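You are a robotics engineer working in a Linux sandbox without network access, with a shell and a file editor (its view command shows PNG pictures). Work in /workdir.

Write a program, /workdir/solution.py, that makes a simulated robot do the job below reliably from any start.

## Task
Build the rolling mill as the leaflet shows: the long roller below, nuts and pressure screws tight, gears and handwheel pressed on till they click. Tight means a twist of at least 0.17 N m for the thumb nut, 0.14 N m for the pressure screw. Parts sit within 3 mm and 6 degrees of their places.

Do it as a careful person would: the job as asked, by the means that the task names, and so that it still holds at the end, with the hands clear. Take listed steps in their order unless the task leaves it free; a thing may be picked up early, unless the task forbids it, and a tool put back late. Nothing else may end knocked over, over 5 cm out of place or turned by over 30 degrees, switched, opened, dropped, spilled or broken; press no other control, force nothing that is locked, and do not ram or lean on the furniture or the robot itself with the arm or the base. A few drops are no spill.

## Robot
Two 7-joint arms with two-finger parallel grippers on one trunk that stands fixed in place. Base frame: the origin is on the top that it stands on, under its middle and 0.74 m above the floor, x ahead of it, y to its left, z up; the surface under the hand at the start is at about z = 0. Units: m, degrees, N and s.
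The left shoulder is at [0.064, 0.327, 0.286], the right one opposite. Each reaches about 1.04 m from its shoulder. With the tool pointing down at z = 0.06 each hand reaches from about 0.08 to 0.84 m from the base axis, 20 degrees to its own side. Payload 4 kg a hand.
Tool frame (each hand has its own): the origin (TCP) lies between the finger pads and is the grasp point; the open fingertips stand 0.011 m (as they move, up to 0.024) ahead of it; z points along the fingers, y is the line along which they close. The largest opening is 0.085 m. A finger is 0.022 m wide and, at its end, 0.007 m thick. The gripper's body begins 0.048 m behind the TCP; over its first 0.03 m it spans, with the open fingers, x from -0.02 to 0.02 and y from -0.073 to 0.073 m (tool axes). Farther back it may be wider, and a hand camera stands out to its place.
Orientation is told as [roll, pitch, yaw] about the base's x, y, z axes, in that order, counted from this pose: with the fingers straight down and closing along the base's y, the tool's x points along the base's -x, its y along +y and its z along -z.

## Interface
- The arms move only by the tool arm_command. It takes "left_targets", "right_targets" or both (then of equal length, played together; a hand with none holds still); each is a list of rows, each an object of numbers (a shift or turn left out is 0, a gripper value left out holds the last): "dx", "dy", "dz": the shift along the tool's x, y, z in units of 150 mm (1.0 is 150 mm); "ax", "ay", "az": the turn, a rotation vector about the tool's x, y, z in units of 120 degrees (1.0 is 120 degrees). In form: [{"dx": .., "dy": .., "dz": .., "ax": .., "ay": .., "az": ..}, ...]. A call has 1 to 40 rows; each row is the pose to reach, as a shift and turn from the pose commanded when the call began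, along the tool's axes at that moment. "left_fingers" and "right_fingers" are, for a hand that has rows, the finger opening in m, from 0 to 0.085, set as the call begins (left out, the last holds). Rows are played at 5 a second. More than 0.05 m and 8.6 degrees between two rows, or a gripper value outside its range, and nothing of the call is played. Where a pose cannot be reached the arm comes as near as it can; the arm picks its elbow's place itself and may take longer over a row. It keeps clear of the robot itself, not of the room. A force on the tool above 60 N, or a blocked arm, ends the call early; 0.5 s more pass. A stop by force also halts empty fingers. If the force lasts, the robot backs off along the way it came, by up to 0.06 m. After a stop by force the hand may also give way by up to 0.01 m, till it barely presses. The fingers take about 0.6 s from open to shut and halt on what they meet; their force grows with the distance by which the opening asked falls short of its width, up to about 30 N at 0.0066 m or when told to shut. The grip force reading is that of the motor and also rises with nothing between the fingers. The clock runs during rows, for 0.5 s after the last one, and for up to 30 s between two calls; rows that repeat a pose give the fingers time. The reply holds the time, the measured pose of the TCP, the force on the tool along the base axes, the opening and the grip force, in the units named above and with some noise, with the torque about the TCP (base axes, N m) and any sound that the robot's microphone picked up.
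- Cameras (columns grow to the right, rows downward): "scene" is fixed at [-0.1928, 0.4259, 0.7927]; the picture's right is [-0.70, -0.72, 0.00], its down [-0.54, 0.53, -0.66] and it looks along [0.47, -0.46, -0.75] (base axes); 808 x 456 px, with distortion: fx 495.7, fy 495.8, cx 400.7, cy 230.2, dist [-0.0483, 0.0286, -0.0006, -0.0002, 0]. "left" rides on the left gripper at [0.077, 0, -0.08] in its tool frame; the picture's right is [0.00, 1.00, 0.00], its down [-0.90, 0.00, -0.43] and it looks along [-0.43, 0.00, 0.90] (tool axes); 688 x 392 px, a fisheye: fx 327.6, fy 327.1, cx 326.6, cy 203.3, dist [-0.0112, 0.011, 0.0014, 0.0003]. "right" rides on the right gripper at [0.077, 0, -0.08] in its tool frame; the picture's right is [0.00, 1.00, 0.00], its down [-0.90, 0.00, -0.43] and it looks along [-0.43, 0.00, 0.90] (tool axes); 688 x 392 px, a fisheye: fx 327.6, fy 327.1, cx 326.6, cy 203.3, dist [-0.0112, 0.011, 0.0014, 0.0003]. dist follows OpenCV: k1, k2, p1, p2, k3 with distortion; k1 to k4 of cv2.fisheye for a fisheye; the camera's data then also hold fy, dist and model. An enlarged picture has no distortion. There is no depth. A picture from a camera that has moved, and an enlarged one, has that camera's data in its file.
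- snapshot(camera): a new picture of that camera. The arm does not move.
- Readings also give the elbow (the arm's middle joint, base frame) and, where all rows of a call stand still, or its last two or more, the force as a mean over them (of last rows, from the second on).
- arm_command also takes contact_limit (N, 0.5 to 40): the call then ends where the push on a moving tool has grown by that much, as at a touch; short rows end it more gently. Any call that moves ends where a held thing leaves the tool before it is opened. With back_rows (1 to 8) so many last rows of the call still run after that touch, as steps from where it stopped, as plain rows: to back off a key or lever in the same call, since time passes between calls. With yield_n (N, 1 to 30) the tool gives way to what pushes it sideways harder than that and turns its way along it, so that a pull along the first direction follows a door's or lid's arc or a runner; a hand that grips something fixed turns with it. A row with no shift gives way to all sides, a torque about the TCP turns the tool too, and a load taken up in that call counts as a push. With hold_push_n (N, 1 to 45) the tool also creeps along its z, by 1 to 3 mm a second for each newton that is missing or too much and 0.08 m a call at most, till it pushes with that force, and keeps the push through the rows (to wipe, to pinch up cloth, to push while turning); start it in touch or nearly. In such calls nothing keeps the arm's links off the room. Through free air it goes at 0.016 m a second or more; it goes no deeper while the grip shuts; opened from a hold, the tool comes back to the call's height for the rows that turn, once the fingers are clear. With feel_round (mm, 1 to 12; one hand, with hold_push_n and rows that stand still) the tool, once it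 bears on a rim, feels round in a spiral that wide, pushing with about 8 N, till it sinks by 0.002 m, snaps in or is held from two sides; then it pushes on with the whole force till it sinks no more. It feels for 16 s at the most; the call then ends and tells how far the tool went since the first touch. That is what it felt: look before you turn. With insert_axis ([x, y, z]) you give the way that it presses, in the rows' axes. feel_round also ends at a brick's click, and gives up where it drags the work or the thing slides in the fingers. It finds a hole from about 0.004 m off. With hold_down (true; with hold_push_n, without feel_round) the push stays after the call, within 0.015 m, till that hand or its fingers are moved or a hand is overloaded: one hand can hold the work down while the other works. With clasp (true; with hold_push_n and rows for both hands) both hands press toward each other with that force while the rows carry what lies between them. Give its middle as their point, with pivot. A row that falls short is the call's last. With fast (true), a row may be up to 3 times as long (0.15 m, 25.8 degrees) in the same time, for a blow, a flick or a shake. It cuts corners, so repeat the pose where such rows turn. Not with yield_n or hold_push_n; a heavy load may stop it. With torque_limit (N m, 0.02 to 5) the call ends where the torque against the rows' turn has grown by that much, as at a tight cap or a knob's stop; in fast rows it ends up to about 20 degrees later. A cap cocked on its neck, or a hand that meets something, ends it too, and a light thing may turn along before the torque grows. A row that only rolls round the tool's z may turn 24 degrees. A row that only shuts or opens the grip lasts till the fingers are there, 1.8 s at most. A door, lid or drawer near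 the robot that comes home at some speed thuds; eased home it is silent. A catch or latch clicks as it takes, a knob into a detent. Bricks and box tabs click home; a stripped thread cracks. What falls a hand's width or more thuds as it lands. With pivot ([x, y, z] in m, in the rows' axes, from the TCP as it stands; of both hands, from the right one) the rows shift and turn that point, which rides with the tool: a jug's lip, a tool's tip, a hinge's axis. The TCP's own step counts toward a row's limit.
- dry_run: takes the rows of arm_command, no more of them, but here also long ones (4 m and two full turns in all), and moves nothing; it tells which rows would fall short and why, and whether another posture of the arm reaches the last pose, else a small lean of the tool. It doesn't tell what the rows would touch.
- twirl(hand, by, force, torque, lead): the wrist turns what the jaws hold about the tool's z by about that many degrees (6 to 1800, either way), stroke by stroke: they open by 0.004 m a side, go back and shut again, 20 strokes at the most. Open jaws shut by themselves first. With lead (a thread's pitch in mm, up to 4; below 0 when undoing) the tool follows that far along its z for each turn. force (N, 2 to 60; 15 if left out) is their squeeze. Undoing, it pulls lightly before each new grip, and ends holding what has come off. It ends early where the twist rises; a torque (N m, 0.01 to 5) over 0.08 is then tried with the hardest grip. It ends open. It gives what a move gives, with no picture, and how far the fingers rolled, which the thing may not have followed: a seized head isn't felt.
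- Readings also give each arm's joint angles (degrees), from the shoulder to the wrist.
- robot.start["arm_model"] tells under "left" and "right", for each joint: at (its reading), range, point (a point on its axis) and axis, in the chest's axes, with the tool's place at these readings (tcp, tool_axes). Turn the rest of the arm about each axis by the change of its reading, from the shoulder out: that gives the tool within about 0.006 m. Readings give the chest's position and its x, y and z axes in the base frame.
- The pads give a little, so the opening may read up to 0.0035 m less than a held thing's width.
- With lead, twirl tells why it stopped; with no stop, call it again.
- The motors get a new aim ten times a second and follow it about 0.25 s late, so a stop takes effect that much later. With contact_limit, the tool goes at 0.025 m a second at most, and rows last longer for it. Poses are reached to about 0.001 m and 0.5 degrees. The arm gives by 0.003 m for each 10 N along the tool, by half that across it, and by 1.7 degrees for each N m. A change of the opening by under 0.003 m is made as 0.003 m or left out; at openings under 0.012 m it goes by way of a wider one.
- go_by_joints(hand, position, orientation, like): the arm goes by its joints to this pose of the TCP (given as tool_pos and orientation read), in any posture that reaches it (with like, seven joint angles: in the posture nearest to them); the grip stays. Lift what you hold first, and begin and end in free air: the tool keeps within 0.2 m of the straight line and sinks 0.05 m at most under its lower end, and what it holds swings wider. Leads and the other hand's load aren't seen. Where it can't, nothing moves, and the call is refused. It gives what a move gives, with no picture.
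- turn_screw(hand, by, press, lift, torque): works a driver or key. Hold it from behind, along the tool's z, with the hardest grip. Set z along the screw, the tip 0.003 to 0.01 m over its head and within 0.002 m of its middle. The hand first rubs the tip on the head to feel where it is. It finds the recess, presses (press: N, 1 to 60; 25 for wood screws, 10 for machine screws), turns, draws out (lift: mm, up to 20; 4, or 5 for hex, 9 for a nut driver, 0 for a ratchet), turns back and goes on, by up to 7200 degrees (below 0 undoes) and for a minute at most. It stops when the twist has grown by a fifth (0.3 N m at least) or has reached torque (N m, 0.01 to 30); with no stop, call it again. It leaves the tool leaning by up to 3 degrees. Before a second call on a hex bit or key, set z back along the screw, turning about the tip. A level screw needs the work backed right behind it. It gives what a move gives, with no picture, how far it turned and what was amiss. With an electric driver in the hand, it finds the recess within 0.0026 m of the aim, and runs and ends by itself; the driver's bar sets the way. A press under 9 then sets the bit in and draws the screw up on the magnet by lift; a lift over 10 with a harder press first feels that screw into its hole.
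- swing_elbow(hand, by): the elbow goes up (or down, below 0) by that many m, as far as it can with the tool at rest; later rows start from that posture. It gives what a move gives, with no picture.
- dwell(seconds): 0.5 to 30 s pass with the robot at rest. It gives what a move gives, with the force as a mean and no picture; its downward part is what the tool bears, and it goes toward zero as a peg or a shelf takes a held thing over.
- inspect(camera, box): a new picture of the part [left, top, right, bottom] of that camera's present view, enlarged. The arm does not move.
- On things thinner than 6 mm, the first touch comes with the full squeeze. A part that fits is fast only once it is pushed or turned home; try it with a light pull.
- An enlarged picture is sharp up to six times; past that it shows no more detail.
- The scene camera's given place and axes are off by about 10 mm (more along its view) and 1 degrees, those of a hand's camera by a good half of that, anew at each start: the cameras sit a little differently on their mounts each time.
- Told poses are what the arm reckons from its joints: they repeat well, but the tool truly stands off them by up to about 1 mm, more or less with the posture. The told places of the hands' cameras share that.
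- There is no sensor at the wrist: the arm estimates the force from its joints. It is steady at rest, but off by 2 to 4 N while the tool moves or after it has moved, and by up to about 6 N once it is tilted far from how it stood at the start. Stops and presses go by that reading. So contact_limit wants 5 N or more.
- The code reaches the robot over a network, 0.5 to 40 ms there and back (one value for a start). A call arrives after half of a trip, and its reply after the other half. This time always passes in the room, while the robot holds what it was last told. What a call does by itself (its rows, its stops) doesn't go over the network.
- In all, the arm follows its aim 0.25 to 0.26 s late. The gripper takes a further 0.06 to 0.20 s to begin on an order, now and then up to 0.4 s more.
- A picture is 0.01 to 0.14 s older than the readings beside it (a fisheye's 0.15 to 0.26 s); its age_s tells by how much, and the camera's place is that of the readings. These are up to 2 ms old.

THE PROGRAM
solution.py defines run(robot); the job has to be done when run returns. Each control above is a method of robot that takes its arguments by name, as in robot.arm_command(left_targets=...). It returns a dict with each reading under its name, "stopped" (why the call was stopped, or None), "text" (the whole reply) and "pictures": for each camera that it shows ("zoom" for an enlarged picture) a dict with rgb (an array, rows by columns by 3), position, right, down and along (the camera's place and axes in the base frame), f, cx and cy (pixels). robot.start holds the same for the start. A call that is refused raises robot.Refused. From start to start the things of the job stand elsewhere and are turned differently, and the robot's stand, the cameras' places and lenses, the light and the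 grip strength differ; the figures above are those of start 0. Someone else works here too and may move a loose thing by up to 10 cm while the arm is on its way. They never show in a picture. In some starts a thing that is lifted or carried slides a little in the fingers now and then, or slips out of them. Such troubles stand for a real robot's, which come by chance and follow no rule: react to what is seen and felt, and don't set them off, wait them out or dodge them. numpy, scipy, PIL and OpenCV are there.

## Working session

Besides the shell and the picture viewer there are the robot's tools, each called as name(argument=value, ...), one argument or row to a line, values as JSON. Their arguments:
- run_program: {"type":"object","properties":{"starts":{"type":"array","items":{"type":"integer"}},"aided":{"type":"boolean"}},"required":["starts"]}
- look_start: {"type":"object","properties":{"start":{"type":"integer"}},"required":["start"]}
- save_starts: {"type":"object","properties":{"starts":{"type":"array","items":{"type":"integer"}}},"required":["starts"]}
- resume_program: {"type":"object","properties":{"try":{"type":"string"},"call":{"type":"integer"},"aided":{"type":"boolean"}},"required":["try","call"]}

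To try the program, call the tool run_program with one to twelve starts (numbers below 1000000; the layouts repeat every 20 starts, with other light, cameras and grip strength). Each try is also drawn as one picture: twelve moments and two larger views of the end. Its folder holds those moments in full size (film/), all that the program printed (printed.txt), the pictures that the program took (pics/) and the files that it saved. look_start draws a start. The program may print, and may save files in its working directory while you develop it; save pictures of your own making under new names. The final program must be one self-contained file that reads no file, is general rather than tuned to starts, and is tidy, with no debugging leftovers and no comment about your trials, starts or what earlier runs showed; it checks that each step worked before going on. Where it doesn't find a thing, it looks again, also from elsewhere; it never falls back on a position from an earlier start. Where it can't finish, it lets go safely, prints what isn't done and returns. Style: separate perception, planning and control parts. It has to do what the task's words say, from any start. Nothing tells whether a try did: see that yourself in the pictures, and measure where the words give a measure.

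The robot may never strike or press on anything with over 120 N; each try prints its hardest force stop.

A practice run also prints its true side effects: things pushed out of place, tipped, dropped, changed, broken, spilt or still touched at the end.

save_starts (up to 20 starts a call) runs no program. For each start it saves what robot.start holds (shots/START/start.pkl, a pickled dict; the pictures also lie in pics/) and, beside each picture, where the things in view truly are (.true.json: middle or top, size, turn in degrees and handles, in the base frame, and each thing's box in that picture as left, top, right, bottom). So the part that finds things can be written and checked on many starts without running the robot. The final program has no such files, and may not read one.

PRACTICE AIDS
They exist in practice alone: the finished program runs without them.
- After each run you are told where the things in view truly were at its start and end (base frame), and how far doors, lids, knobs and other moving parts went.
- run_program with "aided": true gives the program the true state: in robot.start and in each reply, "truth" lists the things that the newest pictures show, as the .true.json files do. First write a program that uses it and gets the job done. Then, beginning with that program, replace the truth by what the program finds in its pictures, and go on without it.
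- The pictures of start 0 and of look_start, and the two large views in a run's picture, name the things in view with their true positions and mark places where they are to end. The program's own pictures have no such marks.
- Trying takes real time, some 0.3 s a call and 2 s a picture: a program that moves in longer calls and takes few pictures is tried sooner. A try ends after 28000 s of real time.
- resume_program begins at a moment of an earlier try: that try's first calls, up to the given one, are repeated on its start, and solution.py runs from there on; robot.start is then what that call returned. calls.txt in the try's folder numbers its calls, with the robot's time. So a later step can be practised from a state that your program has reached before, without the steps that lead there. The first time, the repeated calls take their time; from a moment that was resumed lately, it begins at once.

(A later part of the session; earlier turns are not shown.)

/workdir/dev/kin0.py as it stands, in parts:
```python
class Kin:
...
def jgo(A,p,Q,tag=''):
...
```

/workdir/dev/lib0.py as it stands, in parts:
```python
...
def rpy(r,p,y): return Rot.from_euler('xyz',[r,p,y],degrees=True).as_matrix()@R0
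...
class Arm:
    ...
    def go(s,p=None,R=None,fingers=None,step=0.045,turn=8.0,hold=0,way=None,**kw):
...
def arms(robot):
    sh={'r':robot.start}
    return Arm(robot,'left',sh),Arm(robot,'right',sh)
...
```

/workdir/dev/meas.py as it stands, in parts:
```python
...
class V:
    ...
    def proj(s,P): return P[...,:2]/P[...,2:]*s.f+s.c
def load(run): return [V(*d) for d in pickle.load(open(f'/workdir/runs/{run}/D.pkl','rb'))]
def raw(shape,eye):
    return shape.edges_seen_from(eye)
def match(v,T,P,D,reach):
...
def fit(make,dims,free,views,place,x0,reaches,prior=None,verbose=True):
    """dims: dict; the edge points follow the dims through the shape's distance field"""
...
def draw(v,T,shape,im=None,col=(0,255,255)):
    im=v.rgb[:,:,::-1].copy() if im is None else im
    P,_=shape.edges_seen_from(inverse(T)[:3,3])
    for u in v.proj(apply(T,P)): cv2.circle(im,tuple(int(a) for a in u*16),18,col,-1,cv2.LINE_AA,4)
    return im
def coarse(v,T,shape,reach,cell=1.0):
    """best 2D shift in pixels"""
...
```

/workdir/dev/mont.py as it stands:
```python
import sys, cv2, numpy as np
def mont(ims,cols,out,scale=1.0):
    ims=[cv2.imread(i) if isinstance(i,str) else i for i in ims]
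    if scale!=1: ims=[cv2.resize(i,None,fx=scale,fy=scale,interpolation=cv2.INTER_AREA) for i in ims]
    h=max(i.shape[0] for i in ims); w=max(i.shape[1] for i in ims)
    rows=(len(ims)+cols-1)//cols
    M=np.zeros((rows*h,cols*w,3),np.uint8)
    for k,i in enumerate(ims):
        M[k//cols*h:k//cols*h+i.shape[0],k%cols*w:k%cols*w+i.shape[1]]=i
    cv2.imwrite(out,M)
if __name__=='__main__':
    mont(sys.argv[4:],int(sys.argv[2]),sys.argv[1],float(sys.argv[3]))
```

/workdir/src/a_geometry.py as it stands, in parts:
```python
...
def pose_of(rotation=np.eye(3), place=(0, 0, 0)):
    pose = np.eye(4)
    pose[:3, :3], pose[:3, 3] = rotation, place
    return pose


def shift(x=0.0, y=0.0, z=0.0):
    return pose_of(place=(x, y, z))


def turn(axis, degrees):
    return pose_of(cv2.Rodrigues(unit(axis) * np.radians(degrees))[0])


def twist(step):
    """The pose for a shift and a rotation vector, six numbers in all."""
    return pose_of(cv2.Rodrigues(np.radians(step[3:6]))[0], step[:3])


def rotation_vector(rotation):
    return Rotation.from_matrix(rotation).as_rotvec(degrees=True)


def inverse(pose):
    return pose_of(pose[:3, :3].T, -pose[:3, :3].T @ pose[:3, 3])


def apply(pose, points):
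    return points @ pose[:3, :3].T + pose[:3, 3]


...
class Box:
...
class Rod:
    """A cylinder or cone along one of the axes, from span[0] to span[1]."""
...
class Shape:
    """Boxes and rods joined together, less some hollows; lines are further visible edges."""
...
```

View /tmp/a.png

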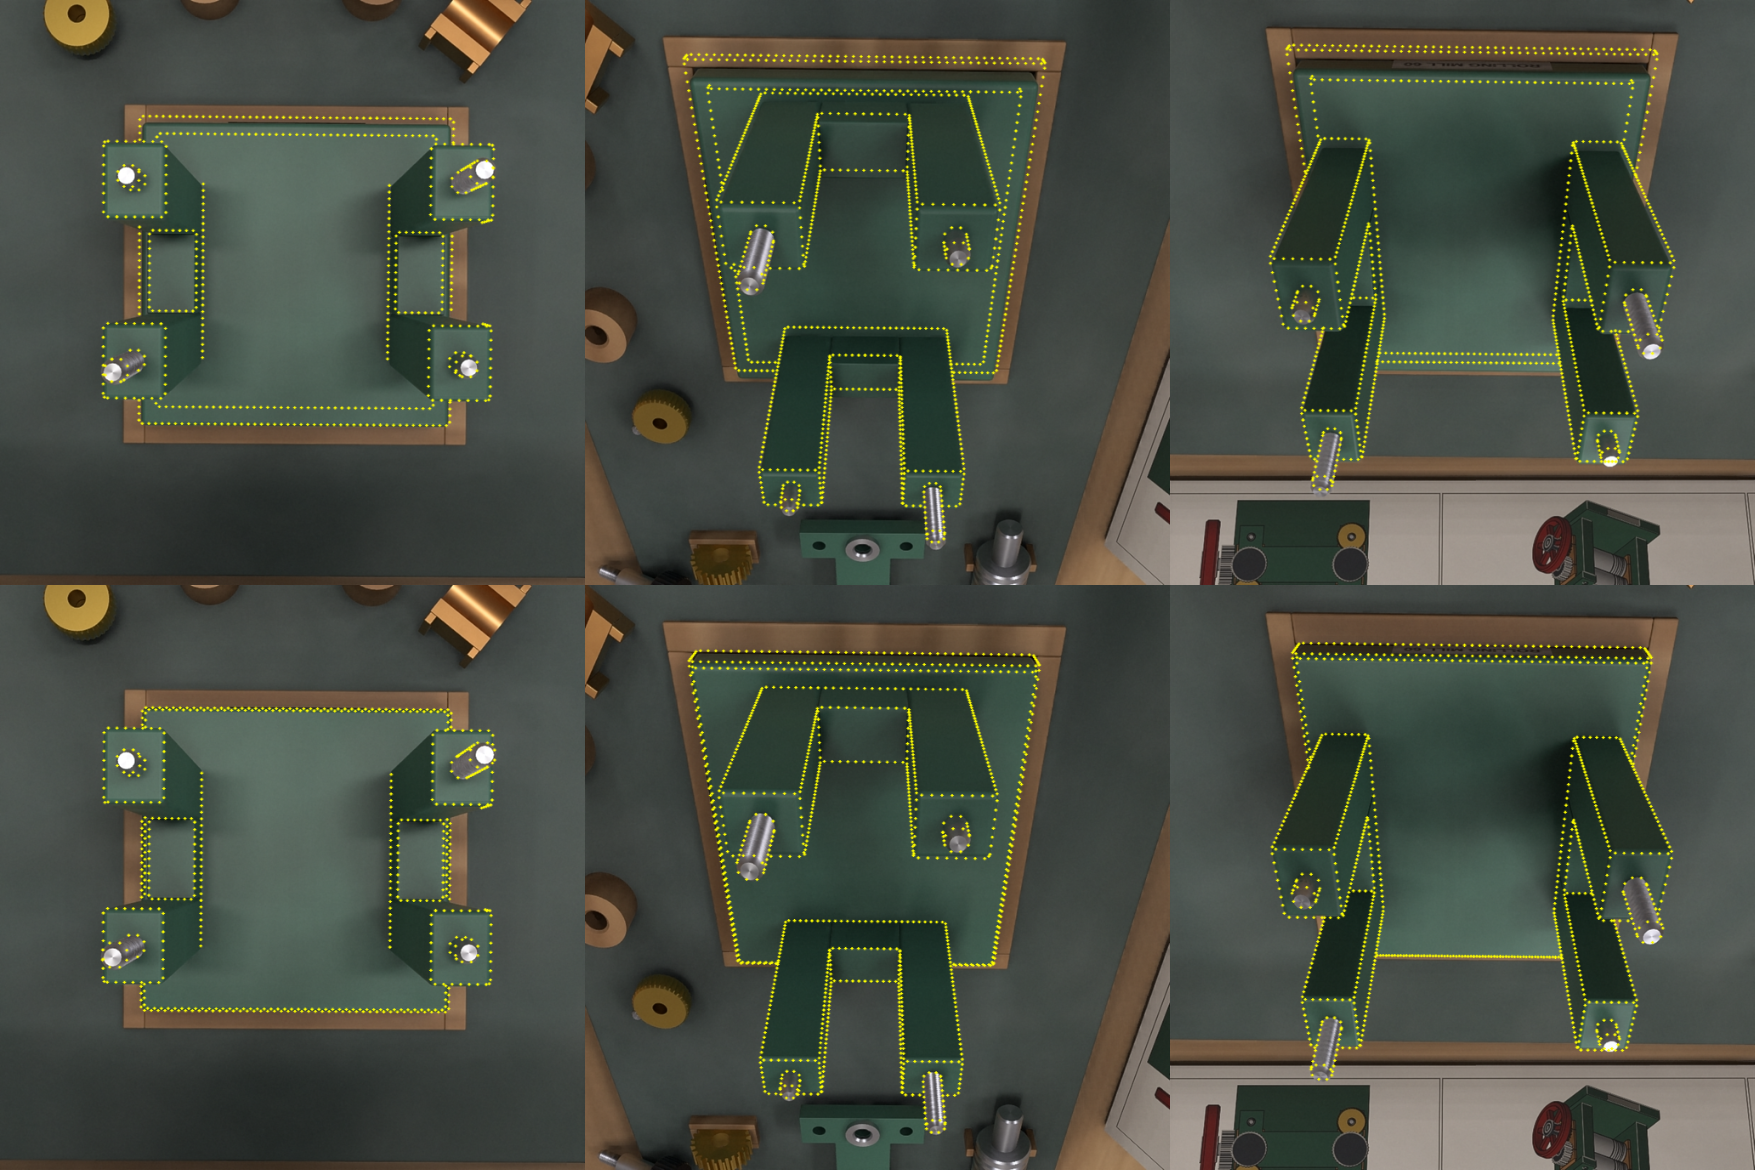

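```bash
cd /workdir/dev && cat > m2.py <<'EOF'
from meas import *
from scipy.optimize import least_squares
VR=[v for v in load('005_start1') if v.name=='frame']; VL=[v for v in load('007_start1') if v.name=='frame']
def place(x,v):
    m=x[6:12] if v.side=='right' else x[12:18]
    return inverse(v.told@twist(m))@shift(325,-97.6,12)@twist(x[:6])
def frame(fx,fy,fh,bx,by,bh,py,pt,pi,po,ph,sh,sx,sr,l1,l2):
    s=[Box((-fx,fx),(-fy,fy),(0,fh)),Box((-bx,bx),(-by,by),(0,bh))]
    for b in(-1,1):
        s.append(Box((-pi,pi),(b*(py-pt),b*(py+pt)),(bh,sh)))
        for a in (-1,1):
            s.append(Box((a*pi,a*po),(b*(py-pt),b*(py+pt)),(bh,ph)))
            s.append(Rod((ph,(l1 if a*b<0 else l2)),sr,at=(a*sx,b*py)))
    return Shape(s,step=2.5)
x,d=pickle.load(open('m1.pkl','rb')); d.update(fx=61.5,fy=62.5,fh=8)
pr=np.r_[.01,.01,1000,1,1,.01,np.full(12,.05)]
x,d=fit(frame,d,list(d),VR,place,x,[2,1.5,1,1,0.7],prior=pr)
sh=frame(**d); C=np.array([0,0,50.])
U=[v.proj(apply(place(x,v),C))+coarse(v,place(x,v),sh,18) for v in VL]
m=least_squares(lambda m:np.r_[np.concatenate([v.proj(apply(place(np.r_[x[:12],m],v),C))-u for v,u in zip(VL,U)]),m*np.r_[.3,.3,.3,3,3,3]],np.zeros(6),loss='soft_l1',f_scale=3).x
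print(m); x[12:]=m
x,_=fit(frame,d,[],VL,place,x,[3,2,2,1.5,1],prior=np.r_[np.full(12,1e5),np.full(6,.05)])
x,d=fit(frame,d,list(d),VL+VR,place,x,[1,1,.7],prior=pr)
pickle.dump((x,d),open('m2.pkl','wb'))
for v in VR+VL:
    T=place(x,v); y,_=fit(frame,d,[],[v],lambda y,v:T@shift(0,0,50)@twist(y)@shift(0,0,-50),np.zeros(6),[1,.7],verbose=False); print(v.side,y)
EOF
time python3 m2.py
```

```text
x [ 0.24  0.27 -0.    0.18 -0.13 -0.01 -0.32  0.19 10.01 -0.24  0.27 -0.48  0.    0.    0.    0.    0.    0.  ] med 0.14 {'fx': 63.13, 'fy': 64.12, 'fh': 3.74, 'bx': 53.76, 'by': 54.35, 'bh': 14.79, 'py': 41.71, 'pt': 7.62, 'pi': 13.53, 'po': 32.26, 'ph': 98.2, 'sh': 34.36, 'sx': 23.04, 'sr': 2.99, 'l1': 119.1, 'l2': 104.8}
[ -1.96  -2.18 -11.44   0.12  -0.01  -0.56]
x [ 0.24  0.27 -0.    0.18 -0.13 -0.01 -0.32  0.19 10.01 -0.24  0.27 -0.48 -3.94 -1.7  -7.8   0.17  0.34 -0.74] med 0.335 {}
x [ 0.25  0.28 -0.    0.17 -0.12 -0.   -0.28  0.16  9.98 -0.25  0.27 -0.48 -4.26 -1.93 -7.7   0.13  0.41 -0.72] med 0.181 {'fx': 63.15, 'fy': 64.13, 'fh': 3.71, 'bx': 53.75, 'by': 54.36, 'bh': 14.76, 'py': 41.72, 'pt': 7.62, 'pi': 13.58, 'po': 32.25, 'ph': 98.22, 'sh': 34.36, 'sx': 23.04, 'sr': 2.98, 'l1': 119.06, 'l2': 104.74}
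right [-0.   -0.02  0.1   0.01  0.04 -0.01]
right [ 0.08  0.03  0.11 -0.    0.02 -0.  ]
right [ 0.   -0.02 -0.04  0.03 -0.02  0.01]
right [-0.15 -0.25 -0.04 -0.02 -0.03 -0.01]
right [ 0.14  0.06 -0.11  0.01 -0.03  0.02]
right [ 0.03  0.01 -0.01 -0.09  0.04  0.02]
right [-0.   -0.11 -0.08 -0.01  0.01  0.05]
right [-0.05  0.03 -0.03  0.04 -0.03 -0.04]
right [ 0.07  0.02 -0.03  0.02 -0.03 -0.01]
right [-0.06  0.05 -0.07  0.05 -0.03  0.01]
right [-0.17 -0.38  0.31  0.17  0.06 -0.07]
right [ 0.01 -0.06  0.    0.02  0.03 -0.  ]
left [ 0.03  0.39  0.16  0.52 -0.04  0.38]
left [-0.01  0.17  0.08  0.13 -0.31  0.5 ]
left [0.16 0.66 0.09 0.43 0.28 0.37]
left [ 0.31  0.32  0.77 -0.26 -0.11  0.42]
left [-0.34  0.37  0.28 -0.21 -0.01  0.13]
real	0m6.144s
user	0m7.168s
sys	0m0.320s
```

```bash
cd /workdir/dev && cat > m3.py <<'EOF'
from meas import *
src=open('m2.py').read(); exec(src[src.index('VR='):src.index('x,d=pickle')])
x,d=pickle.load(open('m2.pkl','rb'))
xl,_=fit(frame,d,[],VL,place,x,[2,2,1.5,1,1,1,.7],prior=np.r_[.01,.01,1,1,1,.01,np.full(12,.05)])
for v in VL:
    T=place(xl,v); y,_=fit(frame,d,[],[v],lambda y,v:T@shift(0,0,50)@twist(y)@shift(0,0,-50),np.zeros(6),[1,.7],verbose=False); print(v.side,y)
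pickle.dump((x,xl,d),open('m3.pkl','wb'))
EOF
python3 m3.py
cat > cal1.py <<'EOF'
from meas import *
xr,xl,FD=pickle.load(open('m3.pkl','rb'))
def cam(v):
    "board frame (origin at table level) -> camera"
    x=xr if v.side=='right' else xl; m=x[6:12] if v.side=='right' else x[12:18]
    return inverse(v.told@twist(m))@shift(325,-97.6,12)@twist(x[:6])@shift(0,0,-12)
ALL=load('005_start1')+load('007_start1')
def views(*n): return [v for v in ALL if v.name in n]
def part(make,d,free,VS,T0,reaches=(3,2,2,1.5,1,.7),prior=None):
    pl=lambda x,v:cam(v)@T0@twist(x)
    x,_=fit(make,d,[],VS,pl,np.zeros(6),reaches[:3],verbose=False,prior=prior)
    x,d=fit(make,d,free,VS,pl,x,reaches[1:],prior=prior); T=T0@twist(x); print('   at',T[:3,3],rotation_vector(T[:3,:3]))
    return [draw(v,cam(v)@T,make(**d)) for v in VS]
EOF
cat > m4.py <<'EOF'
from cal1 import *
def block(h,w,b,fi,l,r,gz,tall=False):
    s=[Box((-b,b),(-w,w),(-h,h))]+[Box((-l,l),(k*fi,k*w),(-h,h)) for k in(-1,1)]
    ks=(-1,1) if tall else (1,)
    g=np.sqrt(r*r-gz*gz)
    return Shape(s,[Rod((-w-.001,w+.001),r,at=(0,k*(h+gz)),axis=1) for k in ks],[((a*g,-w,k*h),(a*g,w,k*h)) for a in(-1,1) for k in ks],step=1.2)
d=dict(h=7,w=11.5,b=13,fi=8.5,l=17,r=7,gz=0.5)
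ims=part(block,d,list(d),views('block'),shift(232-325,-33+97.6,19)@turn(Z,51+90))
d['h']=15.5
ims+=part(lambda **k:block(**k,tall=True),d,list(d),views('tall'),shift(122-325,23+97.6,15.5))
def nut(r,t,m,br,hr): return Shape([Rod((m,t),r),Rod((0,m),br)],[Rod((0,t+.001),hr)],step=1.2)
d=dict(r=12.5,t=15,m=5,br=6,hr=3)
ims+=part(nut,d,['r','t','m','hr'],views('nut'),shift(232-325,-177+97.6,12),prior=np.r_[.01,.01,1e4,1,1,1])
def screw(kr,k0,sr,s0,tr,t0): return Shape([Rod((k0,28),kr),Rod((s0,k0),sr),Rod((t0,s0),tr),Rod((t0-2,t0),2,tr)],step=1.2)
d=dict(kr=15,k0=16,sr=6,s0=-12,tr=3.7,t0=-26)
v=views('screw')[3]
best=None
for az in range(0,360,10):
    T0=shift(128-325,107+97.6,10.5)@turn(Z,az)@turn(Y,75); sc=0
    for v in views('screw'):
        P,D=raw(screw(**d),inverse(cam(v)@T0)[:3,3]); sc+=match(v,cam(v)@T0,P,D,1.5)[2].mean()
    if best is None or sc>best[0]: best=(sc,T0)
ims+=part(screw,d,list(d),views('screw'),best[1])
mont([ims[i] for i in (0,3,4,5,6,10,11,12,15,17)],5,'/tmp/a.png',0.55)
EOF
python3 m4.py
```

```text
x [ 0.48  1.45  0.43  0.33 -0.14  0.06 -0.28  0.16  9.98 -0.25  0.27 -0.48 -3.07 -0.42 -7.68  0.37  0.24 -0.37] med 0.163 {}
left [ 0.01 -0.19 -0.25  0.11  0.   -0.05]
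left [ 0.    0.02  0.16  0.07 -0.04  0.06]
left [-0.33  0.13 -0.41 -0.02  0.25 -0.02]
left [ 0.05 -0.12 -0.01 -0.13  0.03 -0.  ]
left [-0.21  0.13 -0.15 -0.09 -0.1   0.04]
x [ 0.31  0.15  0.74  0.15 -0.06  0.51] med 0.069 {'h': 6.93, 'w': 11.39, 'b': 13.02, 'fi': 8.49, 'l': 16.8, 'r': 7.15, 'gz': 0.12}
   at [-93.33  64.67  19.74] [  0.14   0.16 141.51]
x [ 0.07 -0.17  0.77 -0.09  0.07  0.21] med 0.097 {'h': 15.24, 'w': 11.34, 'b': 12.91, 'fi': 8.42, 'l': 16.72, 'r': 7.14, 'gz': 0.11}
   at [-202.93  120.43   16.27] [-0.09  0.07  0.21]
x [-0.35  0.83  0.    0.79  0.2   0.  ] med 0.081 {'r': 11.54, 't': 15.85, 'm': 5.75, 'hr': 3.22}
   at [-93.35 -78.57  12.  ] [0.79 0.2  0.  ]
x [-0.36 -0.23  0.08 -0.67  0.69  0.02] med 0.147 {'kr': 14.39, 'k0': 15.13, 'sr': 6.98, 's0': -10.82, 'tr': 3.93, 't0': -26.06}
   at [-197.16  204.76   10.87] [  82.76   39.34 -106.65]
```

View /tmp/a.png

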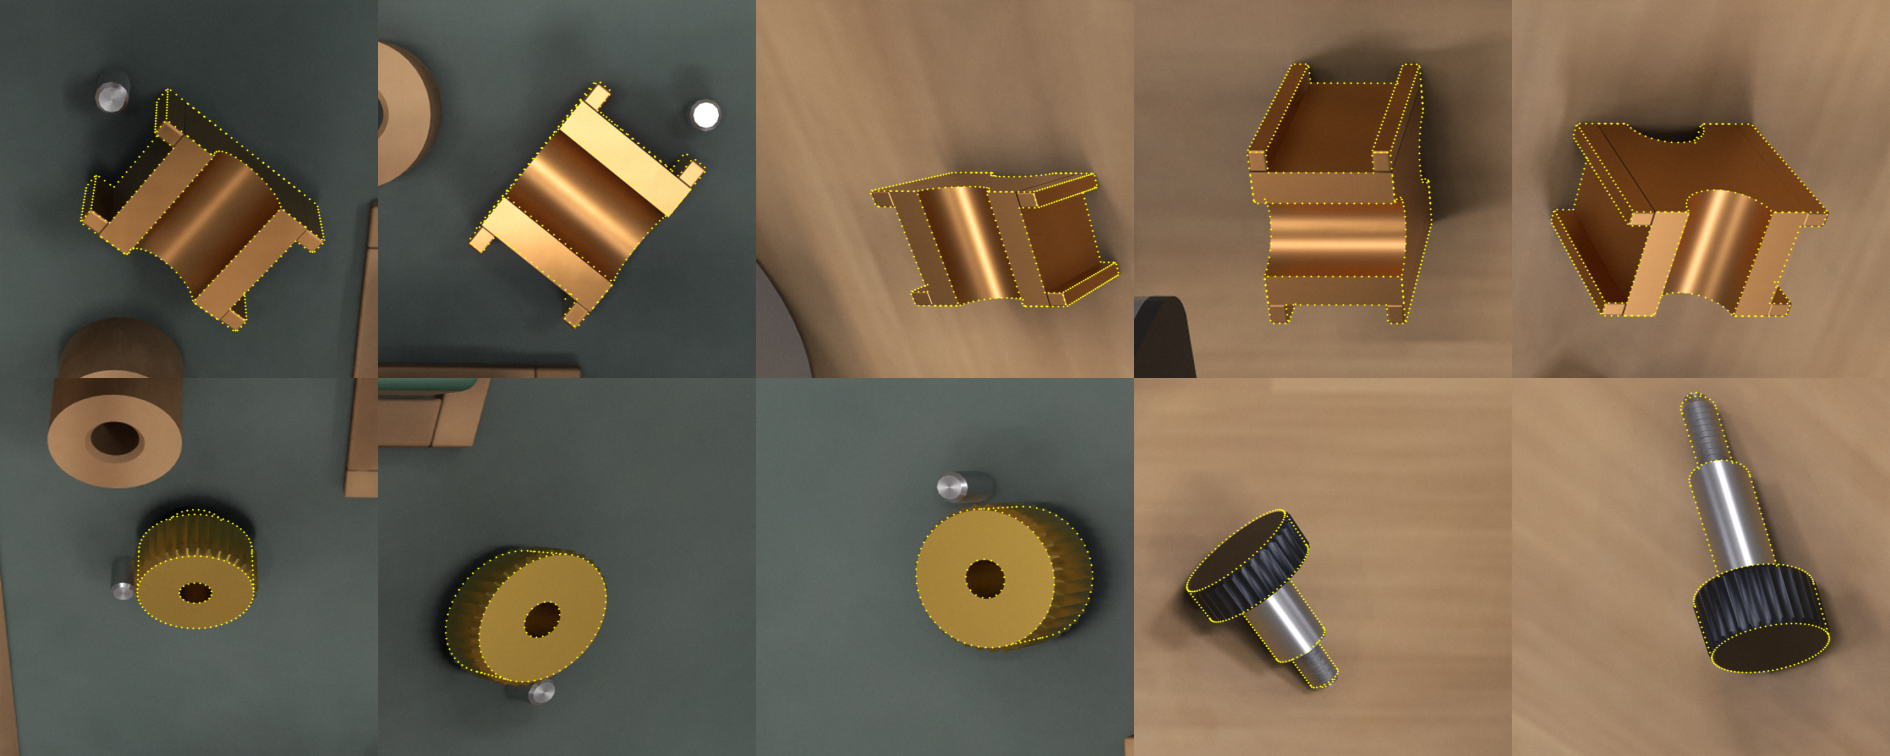

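```bash
cd /workdir/dev && sed -i 's/@shift(0,0,-12)$/@shift(0,0,-11.2)/' cal1.py && cat > m5.py <<'EOF'
from cal1 import *
LAY=turn(X,90)   # part z -> -y
def roller(r,b,j,j0,j1,s,s1): return Shape([Rod((-b,b),r),Rod((j0,-b),j),Rod((b,j1),j),Rod((j1,s1),s)],step=2)
ims=[]
d=dict(r=15,b=30,j=6.5,j0=-52,j1=57,s=5,s1=84)
ims+=part(roller,d,list(d),views('long'),shift(55,205.6+16,27)@LAY,(4,3,3,2,1.5,1,.7))[:2]
d['s1']=68
ims+=part(roller,d,list(d),views('short')[:3],shift(75,-206.4+8,27)@LAY,(4,3,3,2,1.5,1,.7))[:2]
def bridge(l,py,pt,w,h,bh,br,hr,sx,tr,wz):
    return Shape([Box((-w,w),(-py+pt,py-pt),(wz,h))]+[Box((-l,l),(k*(py-pt),k*(py+pt)),(0,h)) for k in(-1,1)]+[Rod((h,bh),br,at=(0,k*py)) for k in(-1,1)],
     [Rod((-.001,h+.001),hr,at=(a*sx,k*py)) for a in(-1,1) for k in(-1,1)]+[Rod((-.001,bh+.001),tr,at=(0,k*py)) for k in(-1,1)],step=1.5)
d=dict(l=33,py=42,pt=10,w=15,h=10,bh=13,br=9,hr=3.5,sx=23,tr=5,wz=2)
ims+=part(bridge,d,list(d),views('bridge')[:3],shift(-2,-200.4,20))
def gear(r,h,hr): return Shape([Rod((-h,h),r)],[Rod((-h-.001,h+.001),hr)],step=1)
d=dict(r=15.5,h=5.5,hr=5)
ims+=part(gear,d,list(d),views('gears')[:3],shift(-80,-176.4,27)@LAY)[:1]
ims+=part(gear,d,list(d),views('gears')[:3],shift(-80,-231.4,27)@LAY)[1:2]
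def wheel(r,h,ri,hh,hr,br,h0): return Shape([Rod((-h,h),r),Rod((h0,hh),br)],[Rod((h0-.001,hh+.001),hr)],step=2)
d=dict(r=37.5,h=6,ri=28,hh=7,hr=5,br=11,h0=-7)
ims+=part(wheel,d,list(d),views('wheel')[:3],shift(-80,-292.4,49.5)@LAY)
mont(ims,4,'/tmp/a.png',0.6)
EOF
python3 m5.py
```

```text
x [ 0.26 -1.75  1.76  1.52  0.04 -0.  ] med 0.176 {'r': 14.93, 'b': 28.73, 'j': 6.4, 'j0': -52.37, 'j1': 54.81, 's': 4.22, 's1': 81.21}
   at [ 55.26 219.84  25.25] [91.52  0.03  0.03]
x [-0.15  0.69  2.3   0.07 -0.   -0.03] med 0.071 {'r': 14.93, 'b': 29.31, 'j': 6.93, 'j0': -53.18, 'j1': 54.19, 's': 4.87, 's1': 64.13}
   at [  74.85 -200.7    27.69] [90.07  0.02 -0.02]
x [-0.14  0.1   0.7  -0.04 -0.01 -0.03] med 0.062 {'l': 32.67, 'py': 41.79, 'pt': 9.84, 'w': 14.76, 'h': 10.14, 'bh': 13.28, 'br': 9.0, 'hr': 3.47, 'sx': 23.09, 'tr': 5.25, 'wz': 2.0}
   at [  -2.14 -200.3    20.7 ] [-0.04 -0.01 -0.03]
x [ 0.35  0.64 -0.56 -0.1  -0.46 -0.  ] med 0.136 {'r': 15.5, 'h': 5.53, 'hr': 5.3}
   at [ -79.65 -175.84   27.64] [89.9  -0.36 -0.36]
x [ 0.13  0.39 -0.88 -0.41 -0.13  0.01] med 0.119 {'r': 15.41, 'h': 5.5, 'hr': 5.15}
   at [ -79.87 -230.52   27.39] [89.59 -0.1  -0.09]
x [ 0.09  0.64 -0.51 -0.09  0.02  0.01] med 0.028 {'r': 35.88, 'h': 6.01, 'ri': 28.0, 'hh': 7.57, 'hr': 6.25, 'br': 10.91, 'h0': -7.01}
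   at [ -79.91 -291.89   50.14] [89.91  0.01  0.02]
```

View /tmp/a.png

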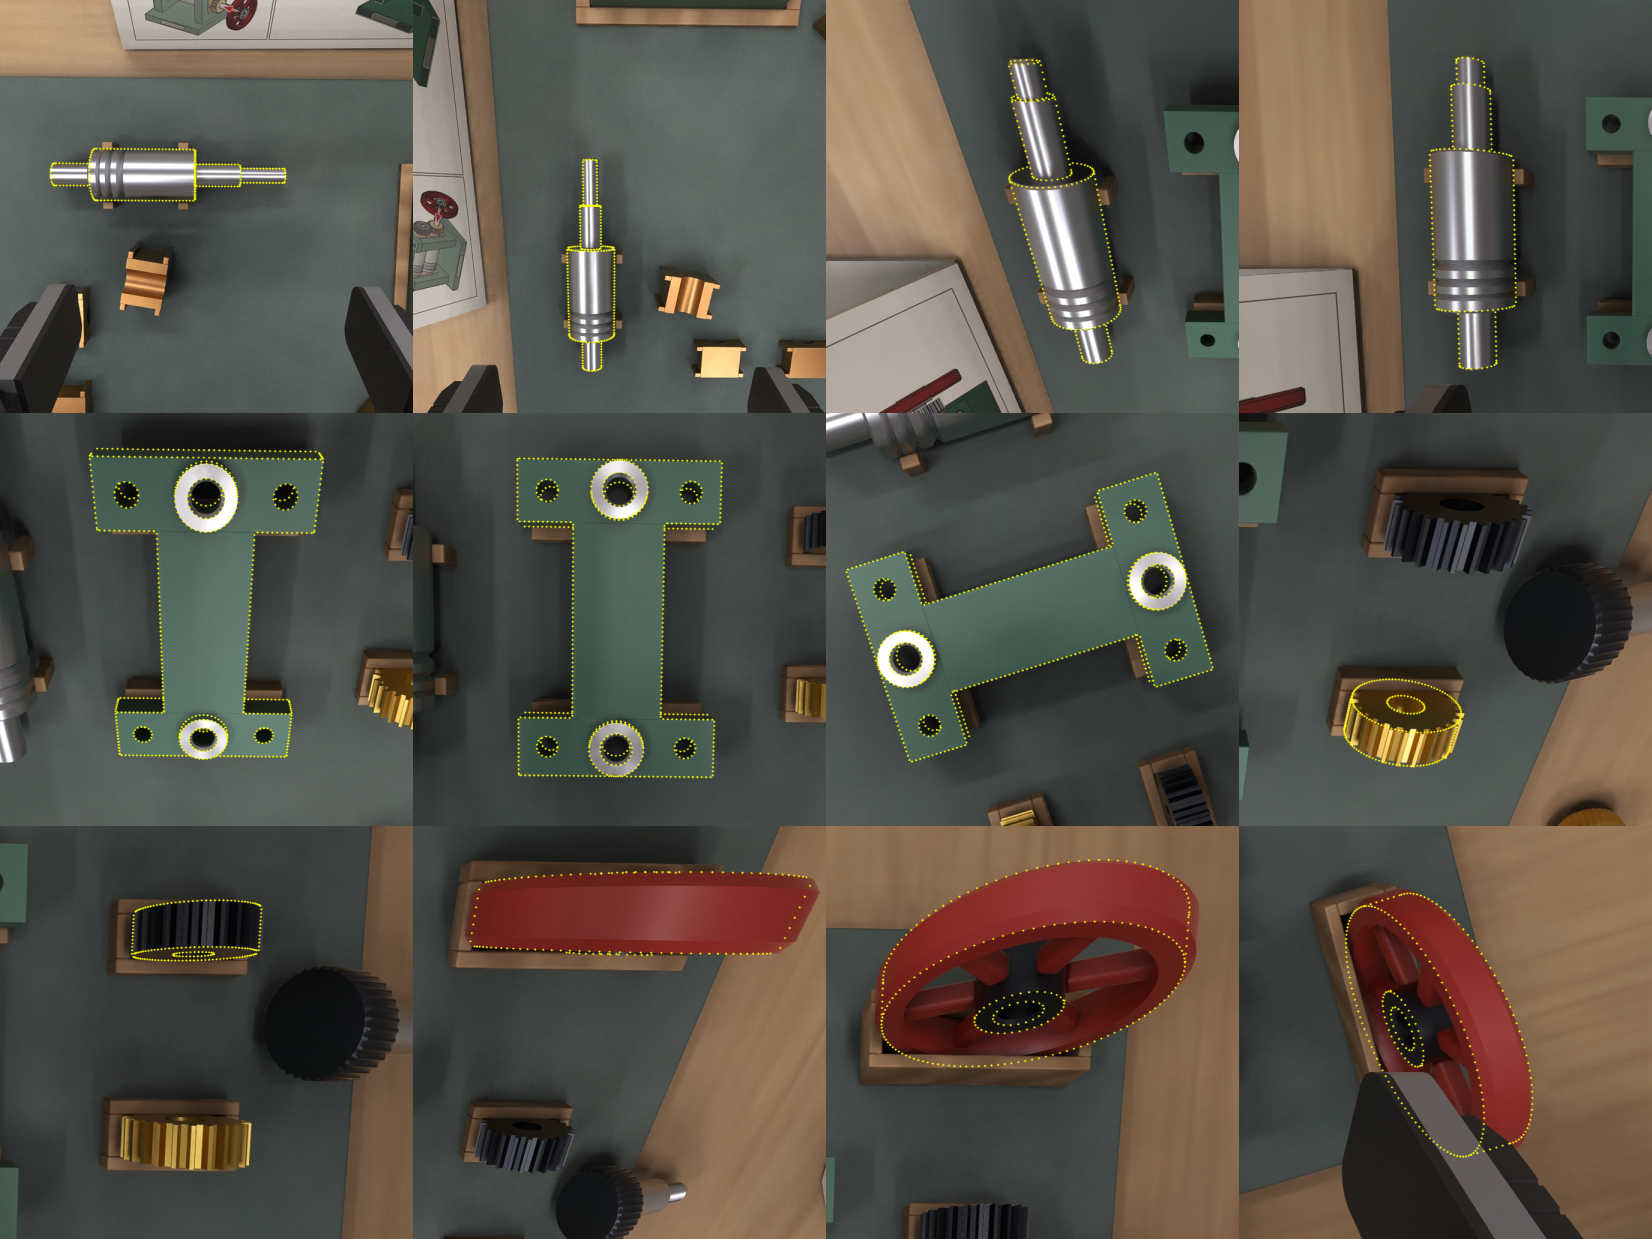

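```bash
cd /workdir/dev && cat > m6.py <<'EOF'
from cal1 import *
G=views('grip')
def tool(r):
    return pose_of(Rotation.from_euler('xyz',r['right_orientation'],degrees=True).as_matrix()@np.diag([-1,1,-1.]),np.array(r['right_tool_pos'])*1e3)
BR=shift(325,-97.6,12)@twist(xr[:6])@shift(0,0,-11.2)
def rect(v,axis,off,lim=(-90,90),zl=(30,-110),k=4):
    T=cam(v)@inverse(BR)@tool(v.r)
    a,z=np.meshgrid(np.arange(lim[0],lim[1],1/k),np.arange(zl[0],zl[1],-1/k))
    P=np.zeros(a.shape+(3,)); P[...,axis]=a; P[...,1-axis]=off; P[...,2]=z
    u=v.proj(apply(T,P)).astype(np.float32); im=cv2.remap(v.rgb[:,:,::-1],u[...,0],u[...,1],cv2.INTER_LINEAR)
    im=(255*(im/255.)**0.55).astype(np.uint8); o=im.copy()
    for g in range(lim[0],lim[1],10):
        cv2.line(o,(int((g-lim[0])*k),0),(int((g-lim[0])*k),2000),(0,0,255),1)
        if g%20==0: cv2.putText(im,str(g),(int((g-lim[0])*k)-8,12),0,.4,(0,0,0)); cv2.putText(o,str(g),(int((g-lim[0])*k)-8,12),0,.4,(0,0,0))
    for g in range(zl[0],zl[1],-10):
        cv2.line(o,(0,int((zl[0]-g)*k)),(2000,int((zl[0]-g)*k)),(0,0,255),1)
        for q in (im,o): cv2.putText(q,str(g),(0,int((zl[0]-g)*k)+4),0,.4,(0,0,0))
    return cv2.addWeighted(im,.65,o,.35,0)
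print([v.r['right_opening'] for v in G])
mont([rect(G[0],1,8,(-80,10),k=5),rect(G[2],1,8,(-80,10),k=5),rect(G[4],1,8,(-80,10),k=5),rect(G[6],1,8,(-80,10),k=5)],4,'/tmp/a.png')
mont([rect(G[12],0,-20,(-60,110),k=4),rect(G[13],0,0,(-70,110),(30,-260),k=2),rect(G[5],1,60,(-70,70),(30,-260),k=2)],3,'/tmp/b.png')
EOF
python3 m6.py
```

```text
[0.0851, 0.0851, 0.0504, 0.0504, 0.0252, 0.0252, 0.0, 0.0, 0.0851, 0.0851, 0.0851, 0.0851, 0.0248, 0.0248]
```

View /tmp/a.png

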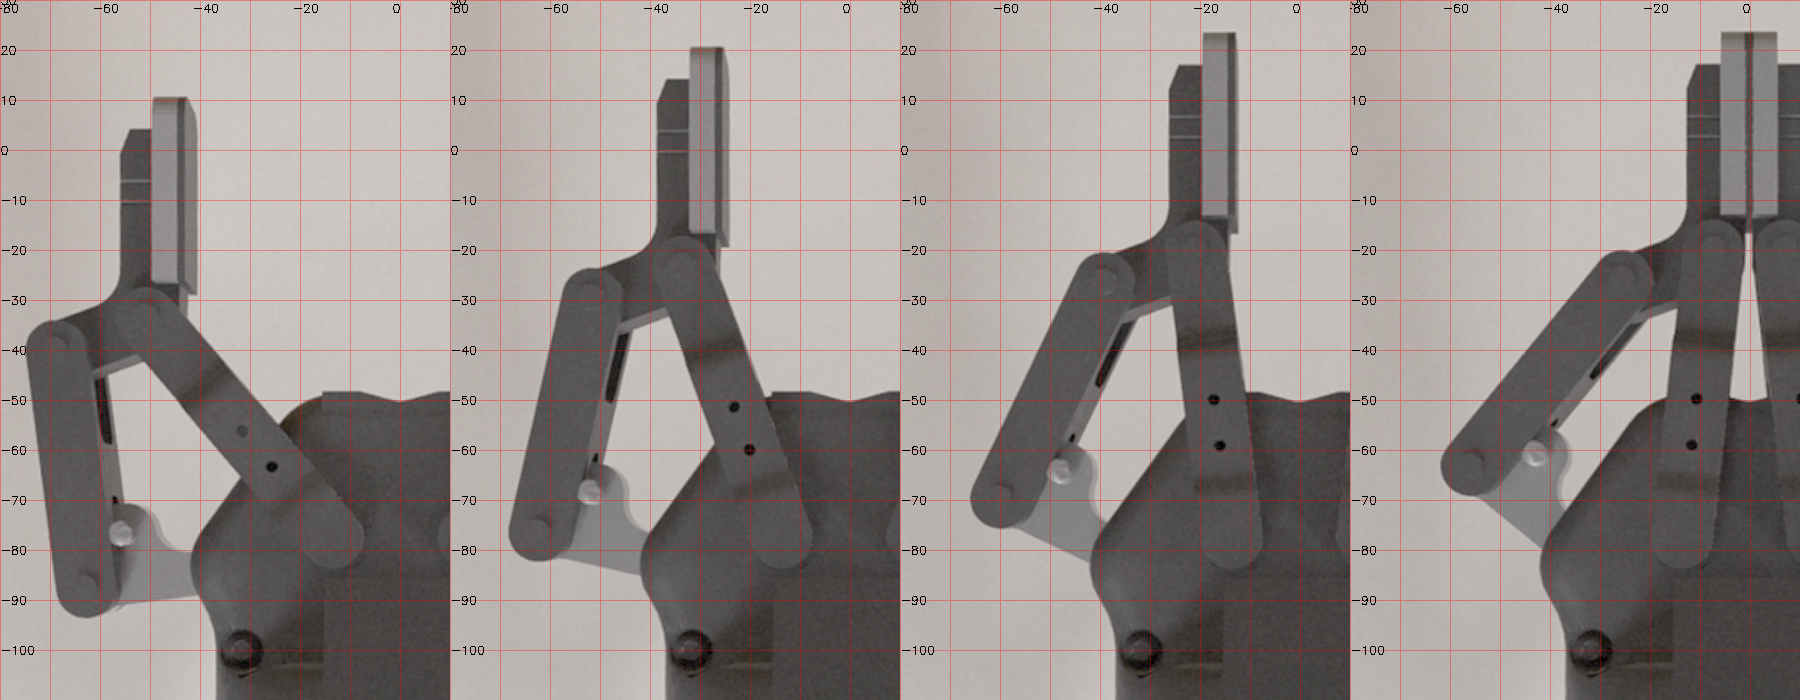

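View /tmp/b.png

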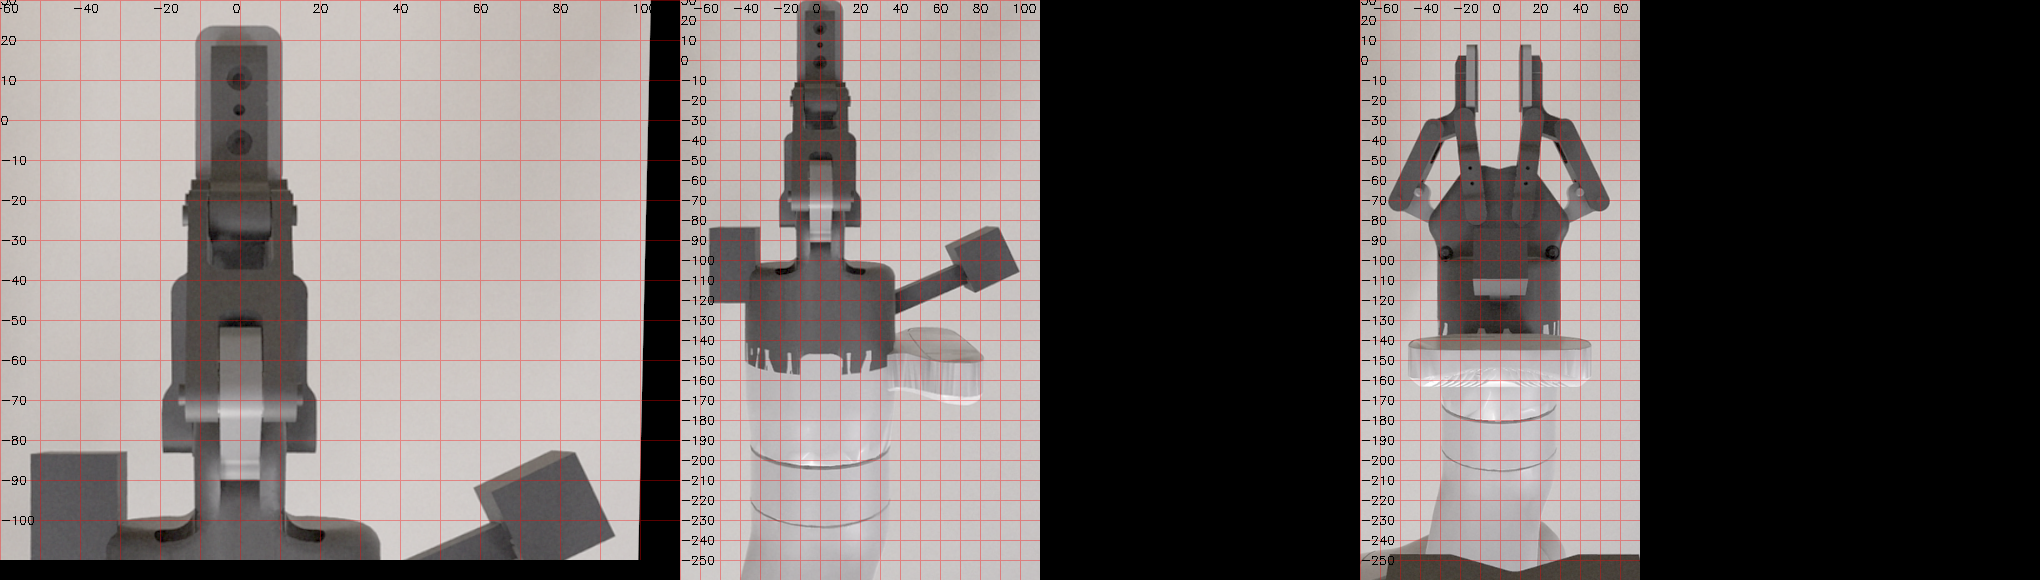

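```bash
cd /workdir/dev && cat > m7.py <<'EOF'
from cal1 import *
ims=[]
def box(a,b,h,ai,bi): return Shape([Box((-a,a),(-b,b),(0,h))],[Box((-ai,ai),(-bi,bi),(0,h+.001))],step=1)
PR=np.r_[.01,.01,1e4,1e3,1e3,1]
d=dict(a=17,b=10,h=6,ai=14,bi=6)
ims+=part(box,d,list(d),views('gears')[:3],shift(-80,-176,12.7),prior=PR)[:2]
d=dict(a=33,b=11,h=12,ai=29,bi=7)
ims+=part(box,d,list(d),views('wheel')[:3],shift(-80,-292,12.7),prior=PR)[:2]
def cups(y,r,h,hr): return Shape([Rod((0,h),r,at=(0,k*y)) for k in(-1,1)],[Rod((0,h+.001),hr,at=(0,k*y)) for k in(-1,1)],step=1.5)
d=dict(y=30,r=12,h=18,hr=5)
ims+=part(cups,d,list(d),views('cups'),shift(-108,0,12),(5,4,3,2,1.5,1),prior=PR)[:2]
def pin(r,h): return Shape([Rod((0,h),r)],step=1)
ims+=part(pin,dict(r=2.6,h=12),['r','h'],views('block'),shift(-108,85,12),(4,4,3,2,1.5,1),prior=PR)[:1]
def cr(x,y,a,b,h): return Shape([Box((i*x-a,i*x+a),(k*y-b,k*y+b),(0,h)) for i in(-1,1) for k in(-1,1)],step=.7)
d=dict(x=18,y=21,a=2.5,b=2.5,h=9)
ims+=part(cr,d,list(d),views('short')[:3],shift(75,-200.5,12.7),(3,3,3,2,1.5,1),prior=PR)[1:2]
mont(ims,4,'/tmp/a.png',0.5)
# top view from the scene picture of start 1
import json
st=pickle.load(open('../shots/1/start.pkl','rb'))['pictures']['scene']
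EOF
python3 m7.py
cat > e4.py <<'EOF'
def run(robot):
    L,R=arms(robot); D=[]
    for A in (L,R): A.K=Kin(robot.start,A.side)
    def shot(A,p,Q,name):
        if jgo(A,p,Q,name):
            A.go(hold=2)
            D.append((name,A.side,robot.inspect(camera=A.side,box=[170,0,490,300])['pictures']['zoom'],A.sh['r']))
            D.append((name+'w',A.side,robot.inspect(camera=A.side,box=[90,0,570,392])['pictures']['zoom'],A.sh['r']))
    jgo(R,[0.45,-0.42,0.36],rpy(0,0,-90))
    shot(L,[0.30,0.08,0.30],rpy(0,15,0),'top')
    shot(L,[0.30,-0.2,0.30],rpy(0,15,0),'top')
    shot(L,[0.25,0.0,0.25],rpy(0,-15,180),'pole')
    shot(L,[0.28,-0.1,0.2],rpy(0,-45,230),'pole')
    shot(L,[0.45,0.25,0.2],rpy(0,-45,270),'leaf')
    shot(L,[0.35,0.2,0.3],rpy(0,-30,320),'leaf')
    pickle.dump(D,open('D.pkl','wb'))
EOF
cat lib0.py kin0.py e4.py > ../solution.py
```

```text
x [-0.16  0.2   0.   -0.   -0.    0.05] med 0.103 {'a': 16.38, 'b': 9.89, 'h': 7.49, 'ai': 14.13, 'bi': 6.26}
   at [ -80.16 -175.8    12.7 ] [-0.   -0.    0.05]
x [ 1.81  0.02  0.    0.    0.   -0.01] med 0.071 {'a': 32.64, 'b': 11.48, 'h': 13.3, 'ai': 28.82, 'bi': 7.6}
   at [ -78.19 -291.98   12.7 ] [ 0.    0.   -0.01]
x [-0.26 -2.67  0.   -0.01  0.    0.  ] med 0.103 {'y': 30.42, 'r': 11.98, 'h': 17.79, 'hr': 4.4}
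   at [-108.26   -2.67   12.  ] [-0.01  0.    0.  ]
x [-0.06 -0.38 -0.    0.    0.    0.  ] med 0.199 {'r': 2.22, 'h': 7.09}
   at [-108.06   84.62   12.  ] [0. 0. 0.]
x [-0.47  0.23  0.   -0.    0.   -0.  ] med 0.118 {'x': 17.37, 'y': 21.92, 'a': 1.86, 'b': 2.84, 'h': 15.75}
   at [  74.53 -200.27   12.7 ] [-0.  0. -0.]
```

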